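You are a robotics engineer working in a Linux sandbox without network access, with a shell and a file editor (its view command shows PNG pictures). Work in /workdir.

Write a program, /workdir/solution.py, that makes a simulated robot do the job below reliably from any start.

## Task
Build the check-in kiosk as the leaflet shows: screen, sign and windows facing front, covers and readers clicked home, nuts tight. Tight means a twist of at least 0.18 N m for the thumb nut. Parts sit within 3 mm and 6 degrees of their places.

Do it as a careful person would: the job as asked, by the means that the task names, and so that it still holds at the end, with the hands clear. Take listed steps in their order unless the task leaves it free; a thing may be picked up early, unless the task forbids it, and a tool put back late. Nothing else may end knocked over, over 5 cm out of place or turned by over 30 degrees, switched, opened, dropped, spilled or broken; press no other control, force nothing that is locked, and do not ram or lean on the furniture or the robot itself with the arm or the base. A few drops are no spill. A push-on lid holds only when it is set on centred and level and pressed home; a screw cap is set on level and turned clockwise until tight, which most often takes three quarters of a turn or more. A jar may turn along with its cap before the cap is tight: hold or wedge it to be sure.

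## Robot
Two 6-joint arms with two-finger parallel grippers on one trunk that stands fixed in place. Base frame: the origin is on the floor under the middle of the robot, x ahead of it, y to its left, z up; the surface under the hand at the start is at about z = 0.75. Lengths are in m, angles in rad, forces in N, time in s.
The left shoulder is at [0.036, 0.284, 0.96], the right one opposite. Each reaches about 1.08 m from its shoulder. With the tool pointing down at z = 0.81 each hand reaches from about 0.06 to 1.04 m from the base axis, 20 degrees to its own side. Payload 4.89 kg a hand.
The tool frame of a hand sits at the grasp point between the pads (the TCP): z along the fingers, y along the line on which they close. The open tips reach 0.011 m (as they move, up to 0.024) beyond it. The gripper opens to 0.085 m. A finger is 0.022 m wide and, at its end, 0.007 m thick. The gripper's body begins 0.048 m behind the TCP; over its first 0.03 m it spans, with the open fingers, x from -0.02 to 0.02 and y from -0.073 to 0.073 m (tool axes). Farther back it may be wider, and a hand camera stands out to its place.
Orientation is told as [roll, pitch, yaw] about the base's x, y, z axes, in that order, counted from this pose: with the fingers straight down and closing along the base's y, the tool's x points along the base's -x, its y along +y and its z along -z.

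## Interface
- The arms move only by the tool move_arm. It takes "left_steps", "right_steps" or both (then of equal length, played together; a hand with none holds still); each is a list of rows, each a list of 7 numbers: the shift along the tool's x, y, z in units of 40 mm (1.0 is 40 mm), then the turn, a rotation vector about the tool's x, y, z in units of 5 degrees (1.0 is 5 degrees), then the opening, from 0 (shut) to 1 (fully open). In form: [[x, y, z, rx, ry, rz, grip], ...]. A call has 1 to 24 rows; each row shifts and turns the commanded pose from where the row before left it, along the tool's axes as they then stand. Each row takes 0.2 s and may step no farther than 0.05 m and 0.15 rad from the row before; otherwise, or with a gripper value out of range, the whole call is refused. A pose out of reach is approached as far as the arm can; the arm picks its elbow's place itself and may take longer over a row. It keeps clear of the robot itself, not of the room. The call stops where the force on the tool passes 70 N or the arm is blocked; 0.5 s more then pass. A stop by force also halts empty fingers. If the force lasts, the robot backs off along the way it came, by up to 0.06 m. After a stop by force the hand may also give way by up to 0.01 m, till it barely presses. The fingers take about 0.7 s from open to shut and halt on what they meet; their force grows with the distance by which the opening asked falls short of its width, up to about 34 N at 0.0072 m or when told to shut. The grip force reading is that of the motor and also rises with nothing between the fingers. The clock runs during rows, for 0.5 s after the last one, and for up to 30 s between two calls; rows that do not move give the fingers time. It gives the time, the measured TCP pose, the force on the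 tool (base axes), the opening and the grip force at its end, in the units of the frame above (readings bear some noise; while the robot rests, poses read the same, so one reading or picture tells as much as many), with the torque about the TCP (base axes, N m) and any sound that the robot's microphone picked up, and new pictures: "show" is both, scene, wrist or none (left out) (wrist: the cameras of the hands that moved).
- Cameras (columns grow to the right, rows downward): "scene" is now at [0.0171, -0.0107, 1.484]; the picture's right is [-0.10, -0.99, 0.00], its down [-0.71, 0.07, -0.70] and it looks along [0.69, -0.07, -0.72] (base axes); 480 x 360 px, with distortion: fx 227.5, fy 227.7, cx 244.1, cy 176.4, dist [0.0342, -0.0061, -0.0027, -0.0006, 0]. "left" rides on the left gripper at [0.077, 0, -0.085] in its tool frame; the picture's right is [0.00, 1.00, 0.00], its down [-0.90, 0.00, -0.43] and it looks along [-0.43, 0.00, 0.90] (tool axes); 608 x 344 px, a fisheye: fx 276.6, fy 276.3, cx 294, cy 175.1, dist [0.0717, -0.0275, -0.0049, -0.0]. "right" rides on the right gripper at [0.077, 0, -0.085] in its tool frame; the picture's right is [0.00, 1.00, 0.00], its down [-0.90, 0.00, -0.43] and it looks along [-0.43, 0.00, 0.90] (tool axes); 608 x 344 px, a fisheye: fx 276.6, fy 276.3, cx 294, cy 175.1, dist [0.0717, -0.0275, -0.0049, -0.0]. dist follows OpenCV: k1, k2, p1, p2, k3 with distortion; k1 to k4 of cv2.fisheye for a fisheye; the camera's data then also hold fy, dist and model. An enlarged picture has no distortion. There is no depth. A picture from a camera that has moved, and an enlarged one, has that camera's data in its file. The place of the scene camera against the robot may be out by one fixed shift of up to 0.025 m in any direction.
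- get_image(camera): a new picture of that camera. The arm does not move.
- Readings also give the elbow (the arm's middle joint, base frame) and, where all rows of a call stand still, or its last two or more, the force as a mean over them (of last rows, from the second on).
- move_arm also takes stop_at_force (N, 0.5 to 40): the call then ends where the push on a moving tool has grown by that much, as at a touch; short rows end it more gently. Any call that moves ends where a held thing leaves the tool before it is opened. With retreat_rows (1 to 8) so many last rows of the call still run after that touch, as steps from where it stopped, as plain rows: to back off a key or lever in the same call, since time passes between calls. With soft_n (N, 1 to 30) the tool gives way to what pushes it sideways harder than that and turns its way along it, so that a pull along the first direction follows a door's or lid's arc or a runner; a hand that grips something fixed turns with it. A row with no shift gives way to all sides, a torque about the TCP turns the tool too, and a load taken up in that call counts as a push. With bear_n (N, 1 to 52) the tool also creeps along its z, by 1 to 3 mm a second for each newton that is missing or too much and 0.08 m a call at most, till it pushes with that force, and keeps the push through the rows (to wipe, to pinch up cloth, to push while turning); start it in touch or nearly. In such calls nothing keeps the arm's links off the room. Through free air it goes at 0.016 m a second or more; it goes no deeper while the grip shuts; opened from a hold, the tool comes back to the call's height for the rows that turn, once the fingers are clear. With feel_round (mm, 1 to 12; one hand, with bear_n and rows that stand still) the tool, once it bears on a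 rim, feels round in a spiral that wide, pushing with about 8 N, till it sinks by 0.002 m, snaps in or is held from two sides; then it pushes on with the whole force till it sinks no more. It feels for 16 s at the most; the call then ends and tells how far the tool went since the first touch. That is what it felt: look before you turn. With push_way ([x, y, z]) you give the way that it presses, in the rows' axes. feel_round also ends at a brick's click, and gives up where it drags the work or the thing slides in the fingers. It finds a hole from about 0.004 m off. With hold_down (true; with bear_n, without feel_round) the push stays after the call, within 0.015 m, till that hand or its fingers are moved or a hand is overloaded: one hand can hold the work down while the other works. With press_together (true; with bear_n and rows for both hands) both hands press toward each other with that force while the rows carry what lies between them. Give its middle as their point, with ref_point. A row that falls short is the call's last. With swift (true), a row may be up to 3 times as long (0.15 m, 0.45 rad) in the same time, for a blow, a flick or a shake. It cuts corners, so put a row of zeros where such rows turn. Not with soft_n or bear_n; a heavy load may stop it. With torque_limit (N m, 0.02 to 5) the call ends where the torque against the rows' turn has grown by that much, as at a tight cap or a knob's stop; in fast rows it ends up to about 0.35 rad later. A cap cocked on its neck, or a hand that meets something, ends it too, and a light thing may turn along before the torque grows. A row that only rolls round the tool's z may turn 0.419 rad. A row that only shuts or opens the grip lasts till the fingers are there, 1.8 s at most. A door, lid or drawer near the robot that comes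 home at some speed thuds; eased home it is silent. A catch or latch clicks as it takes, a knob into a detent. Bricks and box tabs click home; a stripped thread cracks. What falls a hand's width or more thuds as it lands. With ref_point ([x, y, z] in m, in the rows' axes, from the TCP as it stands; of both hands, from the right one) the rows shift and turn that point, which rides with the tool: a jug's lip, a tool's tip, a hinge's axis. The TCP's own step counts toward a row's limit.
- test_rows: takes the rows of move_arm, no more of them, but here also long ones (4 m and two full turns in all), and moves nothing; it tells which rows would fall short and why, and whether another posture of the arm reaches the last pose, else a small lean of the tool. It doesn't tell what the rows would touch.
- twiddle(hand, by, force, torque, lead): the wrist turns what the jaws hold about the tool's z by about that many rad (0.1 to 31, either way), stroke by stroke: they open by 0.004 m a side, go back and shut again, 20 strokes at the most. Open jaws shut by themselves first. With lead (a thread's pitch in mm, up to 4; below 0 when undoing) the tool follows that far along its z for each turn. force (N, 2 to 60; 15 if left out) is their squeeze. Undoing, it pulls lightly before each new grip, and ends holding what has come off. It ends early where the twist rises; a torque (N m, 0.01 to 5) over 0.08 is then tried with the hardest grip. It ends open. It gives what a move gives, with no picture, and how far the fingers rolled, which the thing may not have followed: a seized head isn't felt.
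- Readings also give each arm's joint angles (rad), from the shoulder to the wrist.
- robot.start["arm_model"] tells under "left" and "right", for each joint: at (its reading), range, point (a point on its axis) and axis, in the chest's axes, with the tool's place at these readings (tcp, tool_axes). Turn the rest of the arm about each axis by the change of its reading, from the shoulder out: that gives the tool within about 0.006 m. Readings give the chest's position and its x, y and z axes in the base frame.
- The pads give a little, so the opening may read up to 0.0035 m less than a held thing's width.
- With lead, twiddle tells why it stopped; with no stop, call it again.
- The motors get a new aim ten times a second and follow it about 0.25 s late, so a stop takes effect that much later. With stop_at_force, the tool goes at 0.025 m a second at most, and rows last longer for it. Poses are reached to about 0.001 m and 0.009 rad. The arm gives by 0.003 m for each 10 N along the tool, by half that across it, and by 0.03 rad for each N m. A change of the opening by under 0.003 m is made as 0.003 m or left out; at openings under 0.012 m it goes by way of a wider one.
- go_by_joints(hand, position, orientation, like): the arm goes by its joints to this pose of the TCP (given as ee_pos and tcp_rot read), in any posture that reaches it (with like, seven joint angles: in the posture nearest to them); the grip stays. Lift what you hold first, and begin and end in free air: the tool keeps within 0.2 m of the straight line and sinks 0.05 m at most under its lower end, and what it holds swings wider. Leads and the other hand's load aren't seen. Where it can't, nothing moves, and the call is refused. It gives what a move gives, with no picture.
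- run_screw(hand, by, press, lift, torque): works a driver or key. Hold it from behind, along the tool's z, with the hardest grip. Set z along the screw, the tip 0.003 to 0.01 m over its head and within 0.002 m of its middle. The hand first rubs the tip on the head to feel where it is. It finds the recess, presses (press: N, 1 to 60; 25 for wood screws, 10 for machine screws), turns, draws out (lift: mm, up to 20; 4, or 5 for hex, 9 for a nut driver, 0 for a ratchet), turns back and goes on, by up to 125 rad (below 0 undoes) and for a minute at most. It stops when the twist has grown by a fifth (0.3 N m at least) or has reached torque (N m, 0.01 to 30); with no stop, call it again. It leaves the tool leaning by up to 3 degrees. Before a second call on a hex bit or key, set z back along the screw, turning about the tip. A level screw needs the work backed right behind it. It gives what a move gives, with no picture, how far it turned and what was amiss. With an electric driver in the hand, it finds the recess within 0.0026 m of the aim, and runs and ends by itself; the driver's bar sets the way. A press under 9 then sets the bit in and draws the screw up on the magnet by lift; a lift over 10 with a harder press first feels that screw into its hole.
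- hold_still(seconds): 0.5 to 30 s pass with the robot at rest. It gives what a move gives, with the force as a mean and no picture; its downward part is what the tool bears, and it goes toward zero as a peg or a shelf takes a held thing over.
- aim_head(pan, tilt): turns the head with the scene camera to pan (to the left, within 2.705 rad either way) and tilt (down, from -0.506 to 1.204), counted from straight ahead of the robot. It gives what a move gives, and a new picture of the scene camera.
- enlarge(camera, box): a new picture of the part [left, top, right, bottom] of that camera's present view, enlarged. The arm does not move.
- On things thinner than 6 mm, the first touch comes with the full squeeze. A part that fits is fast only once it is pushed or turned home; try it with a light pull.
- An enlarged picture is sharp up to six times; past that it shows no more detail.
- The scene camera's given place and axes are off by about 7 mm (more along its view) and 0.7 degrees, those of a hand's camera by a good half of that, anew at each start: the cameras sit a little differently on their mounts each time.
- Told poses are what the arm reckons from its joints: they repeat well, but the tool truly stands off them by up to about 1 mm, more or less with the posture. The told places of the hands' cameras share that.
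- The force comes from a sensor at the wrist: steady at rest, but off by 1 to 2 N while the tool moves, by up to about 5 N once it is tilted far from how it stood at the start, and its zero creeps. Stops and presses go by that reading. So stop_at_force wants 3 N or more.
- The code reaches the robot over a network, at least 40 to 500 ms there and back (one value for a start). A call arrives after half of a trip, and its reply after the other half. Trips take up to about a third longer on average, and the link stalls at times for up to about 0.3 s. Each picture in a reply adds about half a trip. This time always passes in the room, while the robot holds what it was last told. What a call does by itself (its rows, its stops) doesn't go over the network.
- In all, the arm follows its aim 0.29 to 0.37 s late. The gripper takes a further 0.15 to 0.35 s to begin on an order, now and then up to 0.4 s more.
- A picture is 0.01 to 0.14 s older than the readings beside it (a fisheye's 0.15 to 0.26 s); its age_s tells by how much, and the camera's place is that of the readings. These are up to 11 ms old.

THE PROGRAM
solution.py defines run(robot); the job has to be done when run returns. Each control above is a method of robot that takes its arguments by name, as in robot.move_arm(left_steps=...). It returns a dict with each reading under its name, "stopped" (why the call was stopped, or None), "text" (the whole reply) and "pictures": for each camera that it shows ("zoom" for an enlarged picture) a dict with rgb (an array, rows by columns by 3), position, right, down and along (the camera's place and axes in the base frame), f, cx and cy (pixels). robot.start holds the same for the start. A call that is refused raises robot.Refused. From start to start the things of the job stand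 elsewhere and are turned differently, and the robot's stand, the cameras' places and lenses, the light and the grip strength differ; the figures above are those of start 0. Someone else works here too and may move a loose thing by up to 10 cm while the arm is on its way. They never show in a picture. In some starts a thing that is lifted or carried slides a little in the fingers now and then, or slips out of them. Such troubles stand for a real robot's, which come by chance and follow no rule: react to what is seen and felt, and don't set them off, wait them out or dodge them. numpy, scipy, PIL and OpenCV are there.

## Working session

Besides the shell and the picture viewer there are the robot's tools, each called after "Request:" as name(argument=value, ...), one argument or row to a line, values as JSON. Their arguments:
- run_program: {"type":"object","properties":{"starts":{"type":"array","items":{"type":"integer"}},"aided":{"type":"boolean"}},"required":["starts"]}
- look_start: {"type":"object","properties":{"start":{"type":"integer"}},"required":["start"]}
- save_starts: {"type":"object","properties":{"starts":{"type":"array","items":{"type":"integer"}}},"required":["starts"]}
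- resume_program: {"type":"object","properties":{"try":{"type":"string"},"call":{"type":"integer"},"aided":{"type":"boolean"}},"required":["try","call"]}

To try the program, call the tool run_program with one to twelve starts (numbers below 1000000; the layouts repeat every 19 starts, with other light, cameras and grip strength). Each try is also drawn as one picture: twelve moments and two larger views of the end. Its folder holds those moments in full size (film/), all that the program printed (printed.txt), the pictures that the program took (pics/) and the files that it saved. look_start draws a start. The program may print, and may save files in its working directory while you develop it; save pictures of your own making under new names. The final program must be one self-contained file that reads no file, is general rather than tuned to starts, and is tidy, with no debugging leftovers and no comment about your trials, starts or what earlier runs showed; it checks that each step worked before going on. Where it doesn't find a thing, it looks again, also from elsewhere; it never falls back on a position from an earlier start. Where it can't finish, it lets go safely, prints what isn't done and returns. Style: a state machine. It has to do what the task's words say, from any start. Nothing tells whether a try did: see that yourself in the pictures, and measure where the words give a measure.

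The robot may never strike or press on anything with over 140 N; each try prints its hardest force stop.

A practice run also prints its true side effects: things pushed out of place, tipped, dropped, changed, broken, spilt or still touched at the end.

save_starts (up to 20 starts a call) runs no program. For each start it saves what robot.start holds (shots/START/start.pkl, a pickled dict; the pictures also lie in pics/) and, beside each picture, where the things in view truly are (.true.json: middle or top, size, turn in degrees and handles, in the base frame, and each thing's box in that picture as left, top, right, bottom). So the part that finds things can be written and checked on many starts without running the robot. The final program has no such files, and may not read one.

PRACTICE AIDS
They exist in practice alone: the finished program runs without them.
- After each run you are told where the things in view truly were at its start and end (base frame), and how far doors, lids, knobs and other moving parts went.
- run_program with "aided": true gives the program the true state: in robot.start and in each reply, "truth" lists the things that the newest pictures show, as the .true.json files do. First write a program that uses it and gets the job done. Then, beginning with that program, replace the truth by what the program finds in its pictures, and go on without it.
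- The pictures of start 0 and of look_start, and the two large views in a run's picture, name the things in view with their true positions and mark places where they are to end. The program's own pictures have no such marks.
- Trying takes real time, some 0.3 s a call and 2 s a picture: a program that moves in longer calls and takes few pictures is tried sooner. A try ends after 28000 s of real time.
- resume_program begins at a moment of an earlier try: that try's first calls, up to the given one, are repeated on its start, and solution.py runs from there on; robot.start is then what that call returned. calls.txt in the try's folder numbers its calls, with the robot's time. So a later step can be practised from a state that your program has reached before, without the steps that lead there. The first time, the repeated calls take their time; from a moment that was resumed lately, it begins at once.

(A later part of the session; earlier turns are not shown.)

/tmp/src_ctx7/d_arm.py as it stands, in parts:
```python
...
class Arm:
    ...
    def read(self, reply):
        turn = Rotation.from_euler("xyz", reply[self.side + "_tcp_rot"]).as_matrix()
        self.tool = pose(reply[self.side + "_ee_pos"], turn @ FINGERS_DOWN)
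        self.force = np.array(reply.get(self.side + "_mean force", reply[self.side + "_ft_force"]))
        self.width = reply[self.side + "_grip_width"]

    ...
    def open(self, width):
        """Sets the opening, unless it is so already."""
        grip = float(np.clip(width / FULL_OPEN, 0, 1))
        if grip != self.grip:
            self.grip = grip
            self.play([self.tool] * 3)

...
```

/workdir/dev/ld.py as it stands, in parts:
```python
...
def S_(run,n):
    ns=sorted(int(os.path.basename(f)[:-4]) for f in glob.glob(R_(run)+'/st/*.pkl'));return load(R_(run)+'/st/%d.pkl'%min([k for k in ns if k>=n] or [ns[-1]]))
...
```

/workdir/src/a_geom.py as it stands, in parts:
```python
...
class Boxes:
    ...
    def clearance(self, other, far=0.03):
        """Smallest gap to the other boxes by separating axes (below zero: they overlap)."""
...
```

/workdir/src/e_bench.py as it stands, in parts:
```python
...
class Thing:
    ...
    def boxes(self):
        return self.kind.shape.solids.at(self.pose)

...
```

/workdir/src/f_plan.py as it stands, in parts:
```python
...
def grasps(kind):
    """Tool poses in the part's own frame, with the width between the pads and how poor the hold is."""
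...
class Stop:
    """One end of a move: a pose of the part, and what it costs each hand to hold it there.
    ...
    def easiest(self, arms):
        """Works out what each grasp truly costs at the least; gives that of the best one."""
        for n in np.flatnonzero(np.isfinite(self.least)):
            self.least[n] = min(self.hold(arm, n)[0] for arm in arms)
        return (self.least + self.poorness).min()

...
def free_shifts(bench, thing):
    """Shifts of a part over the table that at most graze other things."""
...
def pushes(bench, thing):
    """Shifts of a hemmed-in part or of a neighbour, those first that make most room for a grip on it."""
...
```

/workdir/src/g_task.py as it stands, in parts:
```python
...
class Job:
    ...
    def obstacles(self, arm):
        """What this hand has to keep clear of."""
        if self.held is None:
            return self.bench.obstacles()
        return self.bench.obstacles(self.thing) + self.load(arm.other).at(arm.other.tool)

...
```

```bash
cd /workdir; cat src/b_models.py; cat dev/lib.py dev/sub.py show.py
```

```text
# ---------------------------------------------------------------- the things of the job

BOX_TURNS = sorted(np.round(Rotation.create_group("O").as_matrix()), key=lambda R: -np.trace(R) - 9 * R[2, 2])
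HALF_TURN = [rot(Z * k * np.pi) for k in range(2)]
QUARTER_TURNS = [rot(Z * k * np.pi / 2) for k in range(4)]
ROUND = [rot(Z * k * np.pi / 6) for k in range(12)]


def either_way_up(turns):
    return turns + [turn @ rot(X * np.pi) for turn in turns]


class Kind:
    """One sort of thing (lengths in mm).

    colour: its top's tint against the base plate, and how far that may be off.
    same: the turns that change nothing about it.
    face: the print, window or hole (middle, normal, width, height) that tells which way it faces.
    grips: where the pads may close on it, as (height, axis, width).
    makeshift, aside: other grips, and offsets along its length, that do for carrying but not for fitting.
    """

    def __init__(self, name, shape, colour, same=(np.eye(3),), face=None, grips=(), makeshift=(), aside=()):
        self.name, self.shape, self.face = name, shape.done(), face
        self.grips = [(0, *grip, False) for grip in grips] + [(0, *grip, True) for grip in makeshift]
        self.grips += [(way * x, *grip, True) for way in (1, -1) for x in aside for grip in grips]
        self.colour = np.array(colour, np.float32)
        self.round = len(same) >= len(ROUND)
        self.same = np.array([pose(shape.mid - R @ shape.mid, R) for R in same])
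        self.body = shape.solids[[shape.solids.half.prod(1).argmax()]]
        core = shape.solids[(2 * shape.solids.half[:, 0] > 0.7 * shape.size[0])].corners()
        mid, size = (core.min(0) + core.max(0)) / 2, np.ptp(core, axis=0)
        self.alike = []
        for R in BOX_TURNS:
            known = any(np.allclose(A[:3, :3] @ S, R) for A in self.alike for S in same)
            if np.allclose(np.abs(R) @ size, size, atol=2.5 * MM) and not known:
                self.alike.append(pose(mid - R @ mid, R))

    def likeness(self, tints):
        return np.exp(-(((tints - self.colour[0]) / self.colour[1]) ** 2).sum(-1) / 8)

    def resting(self, R, height=TABLE):
        """Its pose at this orientation, with its middle over the origin and its foot at that height."""
        middle = R @ self.shape.mid
        foot = (self.shape.solids.corners() @ R[2]).min()
        return pose((-middle[0], -middle[1], height - foot), R)

    def rests(self):
        """The orientations in which it stands or lies on a level top, upright first."""
        found = []
        for R in BOX_TURNS:
            on_end = abs(R[2, 0]) > 0.5 and self.shape.size[0] > 0.1 - MM
            known = any(np.allclose(R[2] @ S[:3, :3], A[2]) for A in found for S in self.same)
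            if not on_end and not known:
                found.append(R)
        return found

    def steady(self, R):
        """Whether it stays put when it is set down this way."""
        corners = apply(self.resting(R, 0), self.shape.solids.corners())
        foot = corners[corners[:, 2] < 0.5 * MM]
        rolls = self in (ROLL, STYLUS) and abs(R[2, 2]) < 0.5
        return not rolls and np.ptp(foot[:, :2], axis=0).min() > 0.15 * corners[:, 2].max()

    def stances(self, any_side):
        """The poses to look for at first: on the table, on a board, or propped on a board's edge."""
        small = self.shape.size.max() < 0.07
        leans = [rot(rot(Z * k * np.pi / 3) @ X * lean) for k in range(6 * small) for lean in (0.25, 0.5)]
        poses = []
        for R in self.rests()[:None if any_side else 1]:
            poses += [self.resting(R, TABLE + height) for height in (0, BOARD / 2, BOARD, 0.014)]
            poses += [self.resting(lean @ R) for lean in leans]
        return poses

    def falls(self):
        """The poses to look for after a fall, a list for each side: on top of things or leaning on them."""
        groups = {}
        for R in self.rests():
            size = np.abs(R) @ self.shape.size
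            poses = [self.resting(R, TABLE + height) for height in np.arange(0, 0.055, 0.0045)]
            for axis, length in ((Y, max(size[0], size[2])), (X, max(size[1], size[2]))):
                step = min(0.012 / length, 0.27)
                for lean in np.arange(step, min(0.09 / length, 0.8), step):
                    poses += [self.resting(rot(axis * lean * way) @ R, TABLE + height)
                              for way in (1, -1) for height in (0.002, 0.012)]
            groups.setdefault(np.abs(R[2]).argmax() if len(self.shape.solids) == 1 else tuple(R[2]), poses)
        return list(groups.values())


def base_shape():
    shape = Shape(5).block(260, 200, (0, 14), bevel=1.5).block(199.6, 37.8, (14, 26), (0, 68.2), 0.8)
    for x, wide in ((-70, 51.1), (0, 63.1), (70, 51.1)):
        shape.square(wide, 29.1, (x, 68.2, 25))
    for x in (-92, 92):
        shape.block(32.2, 30.3, (14, 42), (x, 0), 0.8).square(24.3, 22.3, (x, 0, 41))
    shape.block(43.7, 43.7, (14, 18.7), (-94, -66)).rod(10, (18.7, 45), (-94, -66), 0.8)
    shape.block(28.4, 21.4, (14, 25), (-22, -66), 1).square(12.4, 5.3, (-22, -66, 24))
    shape.block(23.4, 23.4, (14, 25), (42, -66), 1).square(9.3, 9.3, (42, -66, 24))
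    return shape.block(30.8, 30.8, (14, 24), (100, -66), 0.8).square(22.8, 22.8, (100, -66, 23))


def post_shape():
    shape = Shape(3).block(24, 22, (0, 28)).block(10.2, 10.8, (28, 150), bevel=0.1)
    for y in (-8.1, 8.1):
        shape.block(23.6, 5.4, (28, 150), (0, y), 0.2)
    return shape.rod(6, (150, 172), bevel=0.8)


def rail_shape():
    shape = Shape(3).block(216, 24, (0, 12), bevel=0.1).circle(7.9, (-92, 0, 12)).circle(7.9, (92, 0, 12))
    return shape.block(108, 14.4, (12, 21), bevel=1).square(100.5, 6.4, (0, 0, 20))


def ring_shape(across, hole, high):
    return Shape(2).rod(across, (0, high)).circle(hole, (0, 0, high)).circle(hole, (0, 0, 0), -Z)


def reader_shape(peg, body, window):
    shape = Shape(2).block(*peg[:2], (0, peg[2]), bevel=0.1)
    shape.block(*body[:2], (peg[2], peg[2] + body[2]), bevel=2)
    return shape.square(*window[:2], (0, -body[1] / 2, window[2]), -Y)


def printer_cover_shape():
    return Shape(2).block(51, 51, (0, 40)).square(34, 6, (0, -25.5, 17.8), -Y).square(45, 45, (0, 0, 1), -Z)


def board_shape(*racks):
    shape = Shape(8).block(238, 298, (0, 9), bevel=1)
    for at, wide, deep, high in racks:
        shape.block(wide, deep, (9, 9 + high), at, 1.5)
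    return shape


def leaflet_shape():
    shape = Shape(10).block(420, 4, (0, 302))
    for z in (51, 139):
        shape.square(402, 88, (0, -2, z), -Y)
    return shape


GREY = ((0.03, -0.03, 0.3), (0.07, 0.1, 9.0))
WHITE = ((0.03, -0.05, 0.42), (0.06, 0.08, 0.3))
BLACK = ((0.03, -0.02, -0.42), (0.07, 0.08, 0.3))
WOOD = ((0.17, -0.27, 0.03), (0.1, 0.15, 0.4))
TEAL = ((-0.52, -0.03, -0.1), (0.2, 0.1, 0.4))
GREEN = ((-0.53, -0.44, -0.22), (0.2, 0.15, 0.4))
RED = ((0.7, -0.07, -0.18), (0.25, 0.12, 0.4))
ORANGE = ((0.55, -0.48, 0.03), (0.18, 0.2, 0.4))
BLUE = ((-0.23, 0.46, -0.15), (0.15, 0.2, 0.4))

BASE = Kind("base", base_shape(), ((0, 0, 0), (0.2, 0.25, 1)))
LEAFLET = Kind("leaflet", leaflet_shape(), GREY)
PACK = Kind("power pack", Shape(2).block(62, 28, (0, 30)), GREEN, either_way_up(HALF_TURN),
            grips=((15, Y, 28), (15, Z, 30)), makeshift=((15, X, 62),))
BLOCK = Kind("ballast block", Shape(2).block(50, 28, (0, 30)), GREY, either_way_up(HALF_TURN),
             grips=((15, Y, 28), (15, Z, 30)), makeshift=((15, X, 50),))
COVER = Kind("ballast cover", Shape(3).block(207, 45, (0, 36)).square(201, 39, (0, 0, 1), -Z), WHITE, HALF_TURN,
             grips=((18, Y, 45), (18, Z, 36)), aside=(65,))
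POST = Kind("post", post_shape(), GREY, HALF_TURN, grips=((124, Y, 21.6), (75, Y, 21.6), (75, X, 23.6)),
            makeshift=((45, Y, 21.6), (45, X, 23.6), (124, X, 23.6)))
SILL = Kind("sill", Shape(3).block(146, 20, (0, 16), bevel=1).block(172, 9, (0, 16), bevel=1), BLACK,
            either_way_up(HALF_TURN), grips=((8, Y, 20), (8, Z, 16)), aside=(50,))
TABLET = Kind("tablet", Shape(3).block(172, 9, (0, 105), bevel=1), BLACK,
              face=((0, -4.5, 38.5), -Y, 82, 25), grips=((82, Y, 9), (23, Y, 9)), aside=(55,))
RAIL = Kind("rail", rail_shape(), WHITE, HALF_TURN, grips=((6, Y, 24), (10.5, Z, 21), (6, Z, 12)), aside=(40, 72))
SIGN = Kind("sign", Shape(3).block(100, 6, (0, 46)), TEAL,
            face=((0, -3, 35.5), -Y, 74, 11), grips=((31, Y, 6), (23, Z, 46)), aside=(32,))
NUT = Kind("thumb nut", Shape(2).rod(14, (0, 4)).rod(27.5, (4, 15)).circle(6.5, (0, 0, 15)), BLACK, ROUND,
           grips=((9.5, Y, 27.4), (7.5, Z, 15)))
HOLDER = Kind("stylus holder", Shape(2).block(22, 22, (0, 40)).square(11, 11, (0, 0, 38)), WHITE,
              QUARTER_TURNS, face=((0, 0, 38.5), Z, 11, 11), grips=((24, Y, 22),), makeshift=((20, Z, 40),))
ROLL = Kind("label roll", ring_shape(37.6, 12, 28), WHITE, either_way_up(ROUND),
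            grips=((14, Y, 37.4), (14, Z, 28)))
STYLUS = Kind("stylus", Shape(2).rod(9, (0, 95), bevel=1, taper=9.5), RED, ROUND,
              grips=((72, Y, 9), (54, Y, 9), (28, Y, 9)))
ORANGE_READER = Kind("orange reader", reader_shape((8.6, 8.6, 10.5), (30, 28, 42), (20, 18, 32.6)), ORANGE,
                     face=((0, -14, 32.6), -Y, 20, 18), grips=((31.5, X, 30), (31.5, Y, 28)))
BLUE_READER = Kind("blue reader", reader_shape((12, 5, 10.5), (44, 24, 36), (34, 17, 31.2)), BLUE,
                   face=((0, -12, 31.2), -Y, 34, 17), grips=((28, X, 44), (28, Y, 24)))
PRINTER_COVER = Kind("printer cover", printer_cover_shape(), TEAL,
                     face=((0, -25.5, 17.8), -Y, 34, 6), grips=((22, X, 51), (22, Y, 51)),
                     makeshift=((20, Z, 40),))

# Each parts board, a part that comes in one of its racks, and where that rack is.
BOARDS = (
    (Kind("frame board", board_shape(((0, 60), 114, 18, 12), ((0, 125), 188, 22, 16),
                                     ((-96, 60), 38, 36, 20), ((96, 60), 38, 36, 20)), WOOD), SIGN, (0, 60, 0)),
    (Kind("small parts board", board_shape(((-82, 35), 31, 23, 13), ((-74, 113), 22, 22, 30),
                                           ((76, 112), 27, 27, 13)), WOOD), BLUE_READER, (-82, 35, 0)),
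)
LOOSE_KINDS = (POST, TABLET, SIGN, COVER, RAIL, SILL, PRINTER_COVER, BLUE_READER, STYLUS, PACK,
               ORANGE_READER, ROLL, NUT, HOLDER, BLOCK)


class Place:
    """Where a part belongs on the base (mm), how deep it goes in, and how hard it is pushed home (N).

    A part that spans both posts goes in end by end: ends says how far out those are, and how
    far each may keep back from its post as it goes in.
    """

    def __init__(self, kind, at, depth, push, clicks=False, ends=None):
        self.kind, self.pose, self.depth = kind, pose(np.multiply(at, MM)), depth * MM
        self.push, self.clicks, self.ends = push, clicks, ends


LEAFLET_STEPS = (
    Place(PACK, (0, 68.2, 14), 12, 8),
    Place(BLOCK, (-70, 68.2, 14), 12, 8),
    Place(BLOCK, (70, 68.2, 14), 12, 8),
    Place(COVER, (0, 68.2, 14), 30, 34, clicks=True),
    Place(POST, (-92, 0, 14), 28, 20),
    Place(POST, (92, 0, 14), 28, 20),
    Place(SILL, (0, 0, 42), 122, 8, ends=(86, 1.4)),
    Place(TABLET, (0, 0, 58), 106, 8, ends=(86, 1.4)),
    Place(RAIL, (0, 0, 164), 22, 10, ends=(92, 0)),
    Place(NUT, (-92, 0, 176), 10, 4),
    Place(NUT, (92, 0, 176), 10, 4),
    Place(SIGN, (0, 0, 176), 9, 10),
    Place(HOLDER, (100, -66, 14), 10, 10),
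    Place(ROLL, (-94, -66, 18.7), 26, 5),
    Place(ORANGE_READER, (42, -66, 14.5), 10.5, 34, clicks=True),
    Place(BLUE_READER, (-22, -66, 14.5), 10.5, 34, clicks=True),
    Place(PRINTER_COVER, (-94, -66, 14), 33, 34, clicks=True),
    Place(STYLUS, (100, -66, 17), 37, 4),
)
import sys,pickle,glob,os,time; sys.path.insert(0,'/workdir/dev')
from tools import save,ortho
from collections import defaultdict
for f in sorted(glob.glob('/workdir/src/*.py')): exec(compile(open(f).read(),f,'exec'))
np.set_printoptions(precision=3,suppress=True,linewidth=200)
def draw(v,items,gain=1.3,size=None):
    im=np.clip(v.rgb*float(gain),0,255).astype('u1')
    for k,(shape,T) in enumerate(items):
        pts,_,_=shape.outline(apply(inv(T),v.pose[:3,3]));P=apply(T,pts);P=P[v.shows(P)]
        for u in v.project(P)[0]: cv2.circle(im,tuple(np.round(u*8).astype(int)),9,[(0,255,0),(255,0,255),(0,255,255)][k%3],-1,cv2.LINE_AA,3)
    return im if size is None else cv2.resize(im,(size,size),interpolation=cv2.INTER_AREA)
def drawboxes(im,v,B,col=(255,255,0)):
    C=B.corners().reshape(-1,8,3)
    for c in C:
        u=v.project(c)[0]
        for i in range(8):
            for b in(1,2,4):
                if not i&b: cv2.line(im,tuple(np.round(u[i]).astype(int)),tuple(np.round(u[i|b]).astype(int)),col,1,cv2.LINE_AA)
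    return im
def loadviews(f):
    d=pickle.load(open(f,'rb'));M={'left':Camera(),'right':Camera()};V=defaultdict(list)
    for p in d['views']:
        fb=finger_boxes(p['w']);fb.half+=.002
        v=View(p,p['tool'],M[p['side']],fb.at(p['tool']));v.p=p;v.side=p['side'];V[p['tag']].append(v)
    return V,M,d['truth']
def loadall(st):
    V,M,truth=loadviews(f'runs/008_start{st}/pics.pkl');cal=pickle.load(open(f'runs/008_start{st}/cal.pkl','rb'))
    for s in M: M[s].mount,M[s].plate,B=cal[s]
    return V,M,truth,loadbench(st)
KINDS={k.name:k for k in LOOSE_KINDS}
def loadbench(st):
    d=pickle.load(open(f'runs/008_start{st}/bench.pkl','rb'));b=Bench();b.base=d['base'];b.fixtures=Boxes(*d['fix'])
    b.loose=[Thing(KINDS[n],T) for n,T in d['loose']];b.boards=[Thing(KINDS[n],T) for n,T in d['boards']]
    return b
def crop(v,p,r,size=150,items=()):
    u,d=v.project(p[None]);k=size/(2*r*v.f/d[0]);A=np.array([[k,0,size/2-k*u[0,0]],[0,k,size/2-k*u[0,1]]])
    im=cv2.warpAffine(np.clip(v.rgb*1.3,0,255).astype('u1'),A,(size,size),flags=cv2.INTER_CUBIC if k>1 else cv2.INTER_LINEAR)
    for j,(shape,T) in enumerate(items):
        pts,_,_=shape.outline(apply(inv(T),v.pose[:3,3]));P=apply(T,pts);P=P[v.shows(P)]
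        for q in v.project(P)[0]: cv2.circle(im,tuple(np.round((A[:,:2]@q+A[:,2])*8).astype(int)),7,[(0,255,0),(255,0,255)][j%2],-1,cv2.LINE_AA,3)
    return im
def face(v,T,y,ex,ez,res=.25,grid=10):
    gx,gz=np.meshgrid(np.arange(ex[0],ex[1],res),np.arange(ez[1],ez[0],-res));P=apply(T,np.stack([gx,0*gx+y,gz],-1)*MM);u,_=v.project(P)
    im=cv2.remap(np.clip(v.rgb*1.6,0,255).astype('u1'),u[...,0].astype('f4'),u[...,1].astype('f4'),cv2.INTER_CUBIC)
    for x in range(-200,200,grid):
        k=int((x-ex[0])/res)
        if 0<=k<im.shape[1]: im[::4,k]=(255,255,0)
        k=int((ez[1]-x)/res)
        if 0<=k<im.shape[0]: im[k,::4]=(255,255,0);cv2.putText(im,str(x),(0,k),0,.35,(255,255,0))
    return im
def dims(shape,items,reaches=(2,1.5,1.5,1,1),fix=(),weight=None):
    """items: [(T, views, others)] ; fits each pose and the shared face places"""
    import copy;shape=copy.deepcopy(shape)
    c,al,n1,n2,r,ow=shape._columns();corner=c+(n1+n2)*r[:,None];keys={};cols=np.full((len(c),3),-1);dirs=np.tile(np.eye(3),(len(c),1,1))
    for i in range(len(c)):
        mark=(n1[i]==n2[i]).all() and n1[i].any()
        rod=not n1[i].any() or np.abs(al[i]).max()<0.9999 or (np.abs(n2[i]).max()<0.9999)
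        if rod: continue
        for k in range(3):
            if abs(al[i,k])<0.01: cols[i,k]=keys.setdefault((int(ow[i]),'m' if mark else 'b','xyz'[k],round(corner[i,k]*1e3,2)),len(keys))
    Ts=[T for T,_,_ in items];m=6*len(Ts);n=m+len(keys);x=np.zeros(n)
    for reach in reaches:
        H=np.zeros((n,n));g=np.zeros(n)
        for j,(_,views,others) in enumerate(items):
            T=Ts[j]
            for v,pts,nrm,found,st,idx in matches(shape,T,views,reach*MM,others):
                P=apply(T,pts);e,way=v.misses(P,nrm,found);J=np.zeros((len(e),n));J[:,6*j:6*j+3]=way;J[:,6*j+3:6*j+6]=np.cross(P-T[:3,3],way);wl=way@T[:3,:3]
                for k in range(3):
                    ok=cols[idx,k]>=0;J[np.flatnonzero(ok),m+cols[idx,k][ok]]=wl[ok,k]
                w=st/(1+(e/(0.3*reach*MM))**2)**2/(0.1*MM+.3*v.project(P)[1]/v.f)**2;H+=J.T@(J*w[:,None]);g+=J.T@(w*e)
        pr=np.r_[np.ones(m),np.full(len(keys),1/(1*MM)**2)]
        for k,i in keys.items():
            if k in fix: pr[m+i]=1e14
        g[m:]-=pr[m:]*x[m:];d=np.linalg.solve(H+np.diag(pr),g);x+=d
        Ts=[pose(T[:3,3]+d[6*j:6*j+3],rot(d[6*j+3:6*j+6])@T[:3,:3]) for j,T in enumerate(Ts)]
        for k in range(3):
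            ok=cols[:,k]>=0;shape.samples[ok,k]+=d[m+cols[ok,k]]
    out=defaultdict(list)
    for k,i in sorted(keys.items()):
        if H[m+i,m+i]>3/(0.3*MM)**2: out[k[:2]].append('%s %g>%.2f'%(k[2],k[3],k[3]+x[m+i]*1e3))
    for k,v in out.items(): print('  ',k[0],k[1],' | '.join(v))
    return Ts
def closeups():
    V=defaultdict(list);MR,ML=pickle.load(open('dev/mounts1.pkl','rb'));NOM=pose([0.077,0,-0.0837],CAMERA[:3,:3]);c=Camera();c.mount=NOM@MR;l=Camera();l.mount=NOM@ML
    for p in pickle.load(open('runs/005_start1/pics.pkl','rb')):
        V[p['tag']].append(View(p,p['tool'],l if p['tag'] in('lboard','post','postfoot','sill','rail','sign','lbase') else c,finger_boxes(p['w']).at(p['tool'])))
    return V
class Mock:
    def __init__(s,st): s.start=pickle.load(open(f'shots/{int(st)%19}/start.pkl','rb'))
def mockarms(st):
    r=Mock(st);R=Arm(r,'right');L=Arm(r,'left');R.other=L;L.other=R;R.tool=R.parked;L.tool=L.parked;return [R,L]
def sub(p,*pairs):
    p='/workdir/'+p;s=open(p).read()
    for a,b in zip(pairs[::2],pairs[1::2]):
        assert a in s,(p,a);s=s.replace(a,b)
    open(p,'w').write(s)
def between(p,a,b,new):
    p='/workdir/'+p;s=open(p).read();i=s.index(a);j=s.index(b,i) if b else len(s);open(p,'w').write(s[:i]+new+s[j:])
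exec(open('/workdir/dev/ld.py').read())
a=sys.argv[1:];show(a[0],int(a[1]),int(a[2]),*map(int,a[3:]))
```

```bash
cd /workdir; cat src/c_vision.py
```

```text
# ---------------------------------------------------------------- edge fitting

CAMERA = pose([0.077, 0, -0.085], np.array([[0, -0.9018, -0.4322], [1, 0, 0], [0, -0.4322, 0.9018]]))
FAINT = 0.04
PRINTED = 0.17


def sample(image, u, v):
    return cv2.remap(image, u.astype(np.float32), v.astype(np.float32), cv2.INTER_LINEAR,
                     borderMode=cv2.BORDER_REPLICATE)


def line_map(image, faint):
    """Each pixel's edge as a vector at twice its angle, at most 1 long."""
    gx, gy = (cv2.Sobel(image, -1, dx, 1 - dx, scale=0.25) for dx in (1, 0))
    xx, yy, xy = (cv2.transform(a * b, np.ones((1, 3))) for a, b in ((gx, gx), (gy, gy), (gx, gy)))
    return cv2.merge([yy - xx, -2 * xy]) / (xx + yy + faint ** 2)[..., None]


class Camera:
    """A hand camera's place on the tool, and how the base plate's colour looks to it."""

    def __init__(self):
        self.mount = CAMERA.copy()
        self.plate = np.log([150.0, 150.0, 150.0])


class View:
    """An enlarged picture, with where it was taken from and what stood in front of it."""

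    def __init__(self, picture, tool, camera, fingers):
        self.rgb = np.ascontiguousarray(picture["rgb"], np.uint8)
        self.f, self.centre = picture["f"], np.array([picture["cx"], picture["cy"]]) - 0.5
        self.tool, self.camera, self.fingers = tool, camera, fingers
        self.size = np.array(self.rgb.shape[1::-1])
        self._soft = {}
        self.clear = np.ones(self.rgb.shape[:2], np.uint8)
        for corners in fingers.corners().reshape(-1, 8, 3):
            pixels, depth = self.project(corners)
            if depth.min() > 0.01:
                cv2.fillConvexPoly(self.clear, cv2.convexHull(pixels.astype(np.int32)), 0)

    @property
    def pose(self):
        return self.tool @ self.camera.mount

    def soft(self, blur):
        """The picture's logarithm, blurred by about so many pixels."""
        level = int(np.clip(np.round(np.log2(max(blur, 0.1) / 0.8)), 0, 3))
        if level not in self._soft:
            image = np.log(self.rgb.astype(np.float32) + 30)
            self._soft[level] = cv2.GaussianBlur(image, (0, 0), 0.8 * 2 ** level)
        return self._soft[level]

    def shrink(self):
        """Frees the memory that the blurred pictures take."""
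        self._soft.clear()

    def project(self, points):
        T = self.pose
        local = (points - T[:3, 3]) @ T[:3, :3]
        depth = np.maximum(local[..., 2], 1e-3)
        return self.f * local[..., :2] / depth[..., None] + self.centre, depth

    def shows(self, points, others=None):
        pixels, _ = self.project(points)
        seen = ((pixels > 4) & (pixels < self.size - 5)).all(1)
        blockers = self.fingers if others is None else self.fingers + others
        if len(blockers) and seen.any():
            seen[seen] = ~blockers.hide(points[seen], self.pose[:3, 3]).any(1)
        return seen

    def colours(self, points):
        pixels, _ = self.project(points)
        return sample(self.soft(0.8), pixels[:, :1], pixels[:, 1:])[:, 0]

    def trace(self, points, along, reach):
        """Looks across each model edge for the picture's edge.

        Gives the edge's normal in the picture, the found edge's place along that normal, and
        its strength from 0 to 1.
        """
        pixels, depth = self.project(points)
        way = unit(self.project(points + along * MM)[0] - pixels)
        normal = way[:, ::-1] * (1, -1)
        step = max(reach * self.f / np.median(depth) / 9, 0.6)
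        ticks = np.arange(-11, 12)
        stretch = max(step, min(3.0, 0.6 * MM * self.f / np.median(depth)), 1.2)
        grid = (pixels[:, None, None] + normal[:, None, None] * (ticks * step)[:, None, None]
                + way[:, None, None] * (np.arange(-2, 3) * stretch)[:, None])
        grid = grid.reshape(len(points), -1, 2)
        patch = sample(self.soft(0.8 * step), grid[..., 0], grid[..., 1]).reshape(-1, len(ticks), 5, 3)
        slope = patch[:, 2:] - patch[:, :-2]
        mean = slope.mean(2)
        slant = norm(slope[:, :, 3:].mean(2) - slope[:, :, :2].mean(2), axis=2)
        rise = norm(mean, axis=2)
        peak = (rise[:, 1:-1] >= rise[:, :-2]) & (rise[:, 1:-1] > rise[:, 2:])
        clean = np.maximum(rise - 0.5 * slant, 0)[:, 1:-1] ** 2
        strength = peak * clean / (clean + FAINT ** 2)
        nearness = np.exp(-0.5 * (ticks[2:-2] / 6.0) ** 2)
        best = (strength * (0.15 + rise[:, 1:-1]) ** 0.5 * nearness).argmax(1)
        rows = np.arange(len(points))
        a, b, c = (rise[rows, best + k] for k in range(3))
        offset = ticks[2:-2][best] + np.clip(0.5 * (a - c) / np.minimum(a - 2 * b + c, -1e-9), -1, 1)
        return normal, (normal * pixels).sum(1) + offset * step, strength[rows, best]

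    def misses(self, points, normal, found):
        """How far, in metres, the found edges lie off the points, and which way that is."""
        pixels, depth = self.project(points)
        flat = (pixels - self.centre) / self.f
        way = np.c_[normal, -(normal * flat).sum(1)] @ self.pose[:3, :3].T
        return (found - (normal * pixels).sum(1)) * depth / self.f, way


def match(shape, T, view, reach, others=None):
    """The shape's edges at pose T paired with the edges of one view."""
    points, along, index = shape.outline(apply(inv(T), view.pose[:3, 3]))
    seen = view.shows(apply(T, points), others)
    if seen.sum() < 3:
        return None
    points, along = points[seen], along[seen]
    return (points, *view.trace(apply(T, points), along @ T[:3, :3].T, reach), index[seen])


def matches(shape, T, views, reach, others=None):
    pairs = ((view, match(shape, T, view, reach, others)) for view in views)
    return [(view, *pair) for view, pair in pairs if pair is not None]


def support(shape, T, views, others):
    """How well the views bear out each visible piece of the shape's edges, and which piece that is."""
    hits, pieces = [np.zeros(0)], [np.zeros(0, int)]
    for view, points, normal, found, strength, index in matches(shape, T, views, 1.2 * MM, others):
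        points = apply(T, points)
        slack = 0.4 * MM + 0.7 * view.project(points)[1] / view.f
        hits.append(strength * np.exp(-0.5 * (view.misses(points, normal, found)[0] / slack) ** 2))
        pieces.append(index)
    return np.concatenate(hits), np.concatenate(pieces)


def agreement(shape, T, views, others=None):
    """The share of the shape's visible edges that the views bear out, and how many are visible."""
    hits, _ = support(shape, T, views, others)
    return hits.sum() / (len(hits) + 5), len(hits)


def around(T, middle, axes, spans, steps):
    """Poses near T: shifted along two axes and turned about a third (mm and degrees)."""
    ticks = [np.arange(-(span // step), span // step + 1) * step for span, step in zip(spans, steps)]
    shifts = (ticks[0][:, None, None] * axes[0] + ticks[1][:, None] * axes[1]).reshape(-1, 3) * MM
    poses = np.array([pose(middle) @ turned(axes[2], turn) @ pose(-middle) @ T for turn in ticks[2]])
    poses = np.repeat(poses[:, None], len(shifts), 1)
    poses[..., :3, 3] += shifts
    return poses.reshape(-1, 4, 4)


def hunt(shape, poses, views, blur, others=None):
    """The one of these poses whose edges the views, blurred by so many mm, bear out best."""
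    T, votes = poses[len(poses) // 2], np.zeros(len(poses))
    for view in views:
        points, along, _ = shape.outline(apply(inv(T), view.pose[:3, 3]))
        seen = np.flatnonzero(view.shows(apply(T, points), others))
        if len(seen) < 3:
            continue
        seen = seen[::len(seen) // 150 + 1]
        ends = np.r_[points[seen], points[seen] + along[seen] * MM]
        sigma = max(blur * MM * view.f / np.median(view.project(apply(T, ends))[1]), 0.8)
        edges = line_map(cv2.GaussianBlur(view.soft(0.8), (0, 0), sigma), FAINT / sigma) * view.clear[..., None]
        for batch in np.array_split(np.arange(len(poses)), len(poses) // 2000 + 1):
            points = ends @ poses[batch, :3, :3].transpose(0, 2, 1) + poses[batch, None, :3, 3]
            pixels, ahead = np.split(view.project(points)[0], 2, 1)
            u, v = np.moveaxis(unit(ahead - pixels), 2, 0)
            lines = sample(edges, pixels[..., 0], pixels[..., 1])
            votes[batch] += (lines[..., 0] * (u * u - v * v) + lines[..., 1] * 2 * u * v).sum(1)
    return poses[votes.argmax()]


def belief(spread, axes=np.eye(3)):
    """The weight of knowing a pose within so many mm along, and degrees about, the axes."""
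    frame = np.kron(np.eye(2), axes)
    return frame @ np.diag(np.multiply(spread, [MM] * 3 + [np.pi / 180] * 3) ** -2.0) @ frame.T


FREE = belief((20, 20, 20, 20, 20, 20))
LEVEL = belief((20, 20, 20, 0.05, 0.05, 20))
ON_TOP = belief((20, 20, 0.05, 0.02, 0.02, 20))


def solve(shape, T, pairs, reach, first, weight, camera=None):
    """Moves T, and the camera on its mount if one is given, to close the gaps between paired edges."""
    for _ in range(3):
        middle = apply(T, shape.mid)
        drift = np.r_[middle - apply(first, shape.mid), rotvec(T[:3, :3] @ first[:3, :3].T)]
        H, g = np.eye(12) * 1e4, np.r_[-weight @ drift, np.zeros(6)]
        H[:6, :6] = weight
        for view, points, normal, found, strength, _ in pairs:
            points, eye = apply(T, points), view.pose
            miss, way = view.misses(points, normal, found)
            J = np.c_[way, np.cross(points - middle, way), np.zeros((len(way), 6))]
            if camera is not None:
                J[:, 6:] = -np.c_[way @ eye[:3, :3], np.cross(points - eye[:3, 3], way) @ eye[:3, :3]]
            noise = 0.1 * MM + 0.3 * norm(middle - eye[:3, 3]) / view.f
            trust = strength / (1 + (miss / (0.3 * reach)) ** 2) ** 2 * shape.spacing / 15 / noise ** 2
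            H += J.T @ (J * trust[:, None])
            g += J.T @ (trust * miss)
        step = np.linalg.solve(H, g)
        T = pose(middle + step[:3], rot(step[3:6])) @ pose(-middle) @ T
        if camera is not None:
            camera.mount = camera.mount @ pose(step[6:9], rot(step[9:]))
    return T


def fit(shape, T, views, reaches, others=None, weight=FREE, first=None, camera=None):
    """The pose near T that lays the shape's edges on those found within each reach (mm) in turn."""
    first = T if first is None else first
    for reach in np.multiply(reaches, MM):
        T = solve(shape, T, matches(shape, T, views, reach, others), reach, first, weight, camera)
    return T


def calibrate(camera, views, T):
    """Finds how a camera truly sits on its hand from views of the base; gives the base's pose."""
    shape, pairs = BASE.shape, []
    for view in views:
        ray = unit(T[:3, 3] - view.pose[:3, 3])
        poses = [around(shifted(T, ray * far * MM), T[:3, 3], (X, Y, Z), (22, 22, 2), (2, 2, 1))
                 for far in (-16, -8, 0, 8, 16)]
        seen = hunt(shape, np.concatenate(poses), [view], 0.8)
        pairs += matches(shape, fit(shape, seen, [view], (3, 2, 2, 1.5)), [view], 1.5 * MM)
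    for reach in (0.1, 0.02, 0.005):
        T = solve(shape, T, pairs, reach, T, LEVEL, camera)
    T = fit(shape, T, views, (2, 1.5, 1, 1), weight=LEVEL, camera=camera)
    plate = apply(T, np.mgrid[-60:61:10, -35:36:10, 14:15].reshape(3, -1).T * MM)
    camera.plate = np.median(np.concatenate([view.colours(plate) for view in views]), 0)
    return T


def tint(logs):
    """Red over green, blue over green, and brightness."""
    return np.stack([logs[..., 0] - logs[..., 1], logs[..., 2] - logs[..., 1], logs.mean(-1)], -1)


def top_tint(kind, T, views, others):
    """The colour of the side that is uppermost."""
    solid = kind.body.at(T)
    up = np.abs(solid.axes[0, 2]).argmax()
    grid = np.insert(np.mgrid[-0.7:0.7:5j, -0.7:0.7:5j].reshape(2, -1).T, up, np.sign(solid.axes[0, 2, up]), 1)
    points = solid.mid + (grid * solid.half) @ solid.axes[0].T
    seen = [(view, points[view.shows(points, others)]) for view in views]
    colours = [view.colours(points) - view.camera.plate for view, points in seen if len(points)]
    return np.median(tint(np.concatenate(colours)), 0) if colours else kind.colour[0]


def print_contrast(kind, T, views, others):
    """How much the place where the print should be stands out from its surround; None if unseen."""
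    middle, normal, wide, high = kind.face
    grid = np.mgrid[-0.5:0.5:11j, -0.5:0.5:11j].reshape(2, -1).T
    rim = grid[np.abs(grid).max(1) == 0.5]
    flat = np.r_[grid * (wide - 2, high - 2), rim * (wide + 4, high + 4)]
    points = apply(T, (middle + flat @ [X, np.cross(normal, X)]) * MM)
    values, weights = [], []
    for view in views:
        square_on = unit(view.pose[:3, 3] - points.mean(0)) @ T[:3, :3] @ normal
        if square_on > 0.3 and view.shows(points, others).mean() > 0.9:
            inside, outside = np.split(view.colours(points), [len(grid)])
            values.append(norm(inside.mean(0) - np.median(outside, 0)))
            weights.append(square_on ** 2)
    return np.average(values, weights=weights) if values else None


# ---------------------------------------------------------------- searching the table

class Relief:
    """The edges and colours that several views agree on, level by level above the table.

    What the known solids take up or hide is left out.
    """

    CELL, STEP, WAYS, MARGIN = 2 * MM, 3 * MM, 12, 0.25

    def __init__(self, views, low, high, known=Boxes()):
        self.views, self.low, self.known = views, np.array(low), known.corners().reshape(-1, 8, 3)
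        self.cells = np.ceil((np.array(high) - low) / self.CELL).astype(int)
        self.pad = round(self.MARGIN / self.CELL)
        self.levels = {}

    def level(self, k):
        if k not in self.levels:
            total = np.zeros((*self.cells[::-1], 6), np.float32)
            for view in self.views:
                self._lay(view, TABLE + k * self.STEP, total)
            lines = [np.round(127 * total[..., i] / (total[..., 5] + 0.3)).astype(np.int8) for i in (0, 1)]
            self.levels[k] = lines, tint(total[..., 2:5] / (total[..., 5:] + 0.001)).astype(np.float16)
        return self.levels[k]

    def edges(self, k, way):
        """How strong, from 0 to 7, the edges are that run one way at one level, padded and in one row."""
        (a, b), turn = self.level(k)[0], way * 2 * np.pi / self.WAYS
        strength = cv2.addWeighted(a, np.cos(turn) / 16, b, np.sin(turn) / 16, 0)
        return np.pad(np.clip(strength, 0, 7).view(np.uint8), self.pad).ravel()

    def _lay(self, view, height, total):
        eye, fine = view.pose, self.CELL / 2
        corners = np.array([(0, 0), (1, 0), (0, 1), (1, 1)]) * view.size
        rays = np.c_[(corners - view.centre) / view.f, np.ones(4)] @ eye[:3, :3].T
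        ground = eye[:2, 3] + rays[:, :2] * (eye[2, 3] - height) / np.maximum(-rays[:, 2:], 0.2)
        first = np.clip((ground.min(0) - self.low) // self.CELL, 0, self.cells).astype(int)
        last = np.clip((ground.max(0) - self.low) // self.CELL, 0, self.cells).astype(int)
        if (last - first).min() < 2 or eye[2, 3] < height + 0.08:
            return
        origin = np.r_[self.low + first * self.CELL - fine / 2, height]
        lens = np.array([[view.f, 0, view.centre[0]], [0, view.f, view.centre[1]], [0, 0, 1]])
        plane = lens @ eye[:3, :3].T @ np.c_[X * fine, Y * fine, origin - eye[:3, 3]]
        size, flags = tuple(last - first), cv2.INTER_LINEAR | cv2.WARP_INVERSE_MAP
        flat = cv2.warpPerspective(view.soft(0.8), plane, tuple(2 * (last - first)), flags=flags,
                                   borderMode=cv2.BORDER_REPLICATE)
        lines = line_map(flat, 1.5 * FAINT)
        lines, flat = (cv2.resize(v, size, interpolation=cv2.INTER_AREA) for v in (lines, flat))
        clear = cv2.warpPerspective(view.clear, plane @ np.diag([2, 2, 1]), size, flags=flags)
        above = self.known[self.known[..., 2].max(1) > height - self.STEP] - eye[:3, 3]
        drop = eye[2, 3] - height
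        shadows = eye[:2, 3] + above[..., :2] * drop / np.clip(-above[..., 2:], 0.03, drop)
        for corners in np.round((shadows - self.low) / self.CELL - first).astype(np.int32):
            hull = cv2.convexHull(corners)
            cv2.polylines(cv2.fillConvexPoly(clear, hull, 0), [hull], True, 0, 2)
        layer = np.dstack([lines, flat - view.camera.plate.astype(np.float32), np.ones_like(clear)])
        total[first[1]:last[1], first[0]:last[0]] += layer * clear[..., None]

    def search(self, kind, poses, count, yaws=None):
        """The likeliest places for a thing that rests in one of these poses, turned any way."""
        shape, wide = kind.shape, self.cells[0] + 2 * self.pad
        length, edges = self.cells[1] * wide, functools.lru_cache(100)(self.edges)
        best = np.zeros(self.cells[::-1], np.float32)
        which = np.zeros((*self.cells[::-1], 2), np.int16)
        for n, T in enumerate(poses):
            points, along, _ = shape.outline(apply(inv(T), 3 * Z))
            points, along = apply(T, points), along @ T[:3, :3].T
            chosen = np.flatnonzero(np.abs(along[:, 2]) < 0.6)
            chosen = chosen[np.linspace(0, len(chosen) - 1, 36).round().astype(int)]
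            points, along = points[chosen], along[chosen]
            levels = np.round((points[:, 2] - TABLE) / self.STEP).astype(int)
            spins = sum(np.allclose(S[:3, :3] @ T[2, :3], T[2, :3]) for S in kind.same)
            step = np.degrees(3 * MM / norm(points[:, :2], axis=1).max())
            top, top_yaw = np.zeros(length, np.uint8), np.zeros(length, np.int16)
            for yaw in yaws or range(0, 360 // spins, max(round(step), 1)):
                cells = np.round(apply(turned(Z, yaw), points)[:, :2] / self.CELL).astype(int)
                starts = (cells[:, 1] + self.pad) * wide + cells[:, 0]
                ways = (np.arctan2(along[:, 1], along[:, 0]) + np.radians(yaw)) / np.pi * self.WAYS
                votes = np.zeros(length, np.uint8)
                for k, way, start in zip(levels, ways.round().astype(int) % self.WAYS, starts):
                    votes += edges(k, way)[start:start + length]
                np.putmask(top_yaw, votes > top, yaw)
                np.maximum(top, votes, out=top)
            top, top_yaw = (v.reshape(-1, wide)[:, self.pad:-self.pad] for v in (top, top_yaw))
            patch = int(np.clip(0.7 * np.ptp(points[:, :2], axis=0).min() / self.CELL, 2, 12))
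            tints = self.level(np.sort(levels)[18])[1].astype(np.float32)
            score = top * (0.4 + 0.6 * cv2.blur(kind.likeness(tints), (patch, patch)))
            better = score > best
            best[better], which[better, 0], which[better, 1] = score[better], n, top_yaw[better]
        found = []
        for _ in range(count):
            row, column = np.unravel_index(best.argmax(), best.shape)
            n, yaw = which[row, column]
            place = self.low + np.array([column, row]) * self.CELL
            found.append((best[row, column], shifted(turned(Z, yaw) @ poses[n], np.r_[place, 0])))
            cv2.circle(best, (int(column), int(row)), 7, 0, -1)
        return found


def likelihood(kind, T, views, others):
    """How well edges and colour bear out a thing at this pose, from 0 to 1.

    Any long edge passes for the side of a long thing, so its ends have to show as well.
    """
    hits, pieces = support(kind.shape, T, views, others)
    ends = hits[np.abs(kind.shape.samples[pieces, 3 + kind.shape.size.argmax()]) < 0.7]
    share = hits.sum() / (len(hits) + 5)
    share = min(share, 0.4 * share + ends.sum() / (len(ends) + 1))
    return share * (0.4 + 0.6 * kind.likeness(top_tint(kind, T, views, others)))


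def facing(kind, T, views, others):
    """The likeliest of the poses that look like T, and whether the print was plainly seen."""
    options = []
    for turn in kind.alike:
        guess = fit(kind.shape, T @ turn, views, (2, 1.5, 1.2), others)
        contrast = kind.face and print_contrast(kind, guess, views, others)
        printed = 0 if contrast is None else np.interp(contrast - PRINTED, (-0.1, 0.15, 1), (-0.2, 0.3, 0.6))
        options.append((*agreement(kind.shape, guess, views, others), printed, guess))
    edges = np.mean([option[1] for option in options]) + 1

    def merit(option):
        share, count, printed, guess = option
        return (share - 0.35) * count / edges + printed + 0.015 * guess[2, 2]

    _, _, printed, T = max(options, key=merit)
    return T, printed > 0.15


def examine(kind, T, views, others):
    """Fits a thing near T whichever way it faces; gives how well it is borne out, and its pose."""
    shape = kind.shape
    views = [view for view in views if view.shows(apply(T, shape.mid[None]))[0] or shape.size.max() > 0.1]
    T = facing(kind, fit(shape, T, views, (5, 4, 3, 2, 1.5), others), views, others)[0]
    return likelihood(kind, T, views, others), T


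def levelled(shape, T):
    """The pose turned about the shape's middle until the nearest side is level."""
    up = np.abs(T[2, :3]).argmax()
    axes = rot(swing(T[:3, up] * np.sign(T[2, up]), Z)) @ T[:3, :3]
    return pose(apply(T, shape.mid) - axes @ shape.mid, axes)


def settle(kind, T, views, others):
    """Fits a thing closely: level if that is borne out about as well as any tilt."""
    shape = kind.shape
    middle, flat = apply(T, shape.mid), levelled(shape, T)
    level = [shifted(kind.resting(flat[:3, :3], TABLE + height), middle * (1, 1, 0)) for height in (0, BOARD)] + [flat]
    fits = []
    for reaches in ((2, 1.5, 1, 1), (5, 3, 2, 1.5, 1)):
        for guess in level:
            if abs(apply(guess, shape.mid)[2] - middle[2]) < 7 * MM:
                fits.append((0.05, fit(shape, guess, views, reaches, others, LEVEL)))
        fits.append((0, fit(shape, T, views, reaches, others)))
    return max(fits, key=lambda entry: entry[0] + agreement(shape, entry[1], views, others)[0])[1]


def locate(kind, T, views, others):
    """The pose of a thing that was at T or near it: it may have shifted, turned or come to lean since."""
    shape, best = kind.shape, settle(kind, T, views, others)
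    score = likelihood(kind, best, views, others) + 0.1
    spans = np.where(shape.size > 0.08, 35, 17.5)
    for order in ([0, 1, 2], [1, 2, 0], [2, 0, 1]):
        if score > 0.85:
            break
        turn = min(np.degrees(5 * MM / norm(shape.size[order[:2]])), 5.5)
        poses = around(best, apply(best, shape.mid), best[:3, :3].T[order],
                       (*spans[order[:2]], 8 * turn), (2.5, 2.5, turn))
        found = settle(kind, examine(kind, hunt(shape, poses, views, 1.2, others), views, others)[1], views, others)
        score, best = max((score, best), (likelihood(kind, found, views, others), found), key=lambda entry: entry[0])
    levers = norm(shape.size * (1 - np.eye(3)), axis=1) / 2
    for shift, turn in np.random.default_rng(0).normal(0, 3.5 * MM, (60, 2, 3)) if 0.25 < score < 0.72 else ():
        guess = best @ pose(shape.mid + shift, rot(turn / levers)) @ pose(-shape.mid)
        found = fit(shape, guess, views, (4, 3, 2, 1.5, 1), others)
        score, best = max((score, best), (likelihood(kind, found, views, others), found), key=lambda entry: entry[0])
    return best


def slide(shape, T, tool, views, others):
    """The pose of a part that was at T between the pads, and may have slid or swung there since."""
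    axes = tool[:3, :3]
    x, y, z = axes.T
    turn = min(np.degrees(3 * MM / norm(shape.size)), 2.5)
    poses = around(T, apply(tool, 0.01 * Z), (x, z, y), (12, 18, 11 * turn), (1.2, 1.2, turn))
    firm, loose = belief((0.5, 0.7, 0.5, 0.3, 0.5, 0.4), axes), belief((5, 0.7, 5, 0.3, 8, 0.4), axes)
    guesses = (T, firm), (T, loose), (hunt(shape, poses, views, 0.5, others), loose)
    fits = [fit(shape, guess, views, (2, 1.5, 1, 1), others, weight) for guess, weight in guesses]
    doubt = 0.08 if len(views) > 1 else 0.15
    return max(fits, key=lambda found: agreement(shape, found, views, others)[0]
               - doubt * min(shape.travel(T, found) / 0.006, 1))
```

```bash
cd /workdir; tail -40 runs/037_start37/log.txt; ls runs/037_start37
```

```text
293 ENTER 
    #295 move stop_at_force=8 h=2.6 F=[ 1.8 -0.2  2. ] M=[0.04 0.25 0.02] w=44.8  
    #296 move bear_n=34 h=0.4 F=[-2.   3.7 26.6] M=[ 0.22  0.43 -0.01] w=44.8  snap
294 PRESS 
296 RELEASE 
    in_place True [-0.1 -0.   0.5] [0.2 0.7 0. ]
298 CHECK  base [ 0.  -0.2  0.2] [ 0.  -0.  -0.1]
301 NEXT ==== post t=617 real=593 cpu=151
301 LOOK [ 0.7  0.2 -0.4] [ 0.2 -0.2 -3.4]
306 PLAN left cost 0.2 w 21 tilt 0 0 final True
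306 APPROACH [-0.  -0.1  0.1] [ 0.   0.  -0.2]
309 GRASP 
312 LIFT 
    DROPPED at [0.616 0.166 0.94 ]
313 CARRY 
    319 MOVED header sign [0.619, 0.262, 0.782] from [0.615, 0.262, 0.782]
316 LOOK 
323 SEARCH found [0.585 0.217 0.771] up [-1.    -0.001 -0.005]
337 LOOK [-0.  -0.4 -0.6] [0.3 0.  0.1]
341 PLAN 
341 PUSH 
341 SEARCH found [0.584 0.217 0.772] up [-1.     0.003 -0.004]
374 LOOK [ 1.3  0.1 -2.6] [ 0.2 -0.2  0.1]
379 PLAN 
379 PUSH 
379 SEARCH found [0.584 0.217 0.771] up [-1.    -0.003 -0.004]
444 LOOK [ 0.3  0.2 -0.2] [0.2 0.2 0.1]
449 PLAN 
449 PUSH 
449 SEARCH found [ 0.386 -0.526  0.832] up [-0.218  0.003 -0.976]
449 LOOK 
454 SEARCH found [0.584 0.217 0.771] up [-1.     0.007  0.002]
519 LOOK [ 0.7  0.3 -0.9] [-0.2 -0.4 -0.2]
523 PLAN 
523 PUSH 
523 SEARCH found [0.567 0.254 0.811] up [-0.999  0.042 -0.004]
523 LOOK 
529 SEARCH 
529 GIVE_UP 
529 FINISH 
calls.txt
film
film.png
log.txt
pics
printed.txt
solution.py
st
texts.txt
vw
```

```bash
cd /workdir; OMP_NUM_THREADS=1 python show.py 037_start37 337 341 500 2; cat > /tmp/a.py <<'E'
exec(open('/workdir/dev/ld.py').read())
job,st=S_('037_start37',341);b=job.bench;t=job.thing;arms=job.arms
print(st,t.pose)
others=b.obstacles(t)
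s=Stop(t.kind,t.pose,others);t0=time.time()
print(s.easiest(arms),time.time()-t0,np.isfinite(s.least).sum(),len(s.least))
for n in np.flatnonzero(np.isfinite(s.least))[:30]: print(n,s.least[n],s.poorness[n],s.widths[n],grasps(t.kind)[0][n][:3,3])
print([(x.kind.name,x.middle,round(x.boxes.clearance(t.boxes),4)) for x in b.loose+b.boards if x.boxes.clearance(t.boxes)<.04])
print(len(list(free_shifts(b,t))),len(pushes(b,t)))
E
OMP_NUM_THREADS=1 python /tmp/a.py
```

```text
State.PLAN [[-0.    -0.991  0.136  0.573]
 [-0.     0.136  0.991  0.132]
 [-1.     0.    -0.     0.77 ]
 [ 0.     0.     0.     1.   ]]
inf 3.075263261795044 0 8094
[('post', array([0.616, 0.357, 0.845]), 0.03), ('tablet', array([0.68 , 0.261, 0.812]), 0.03), ('sign', array([0.619, 0.261, 0.781]), np.float64(0.0068)), ('rail', array([0.553, 0.262, 0.769]), np.float64(0.001)), ('sill', array([0.5  , 0.262, 0.77 ]), 0.03), ('printer cover', array([ 0.58 , -0.358,  0.779]), 0.03), ('blue reader', array([ 0.579, -0.276,  0.784]), 0.03), ('stylus', array([ 0.657, -0.282,  0.806]), 0.03), ('orange reader', array([ 0.625, -0.412,  0.773]), 0.03), ('label roll', array([ 0.556, -0.49 ,  0.77 ]), 0.03), ('thumb nut', array([ 0.434, -0.319,  0.767]), 0.03), ('thumb nut', array([ 0.417, -0.401,  0.766]), 0.03), ('stylus holder', array([ 0.8  , -0.392,  0.77 ]), 0.03), ('post', array([0.585, 0.217, 0.77 ]), np.float64(-0.022)), ('frame board', array([0.559, 0.261, 0.765]), np.float64(-0.0007)), ('small parts board', array([ 0.546, -0.358,  0.77 ]), 0.03)]
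11 3
```

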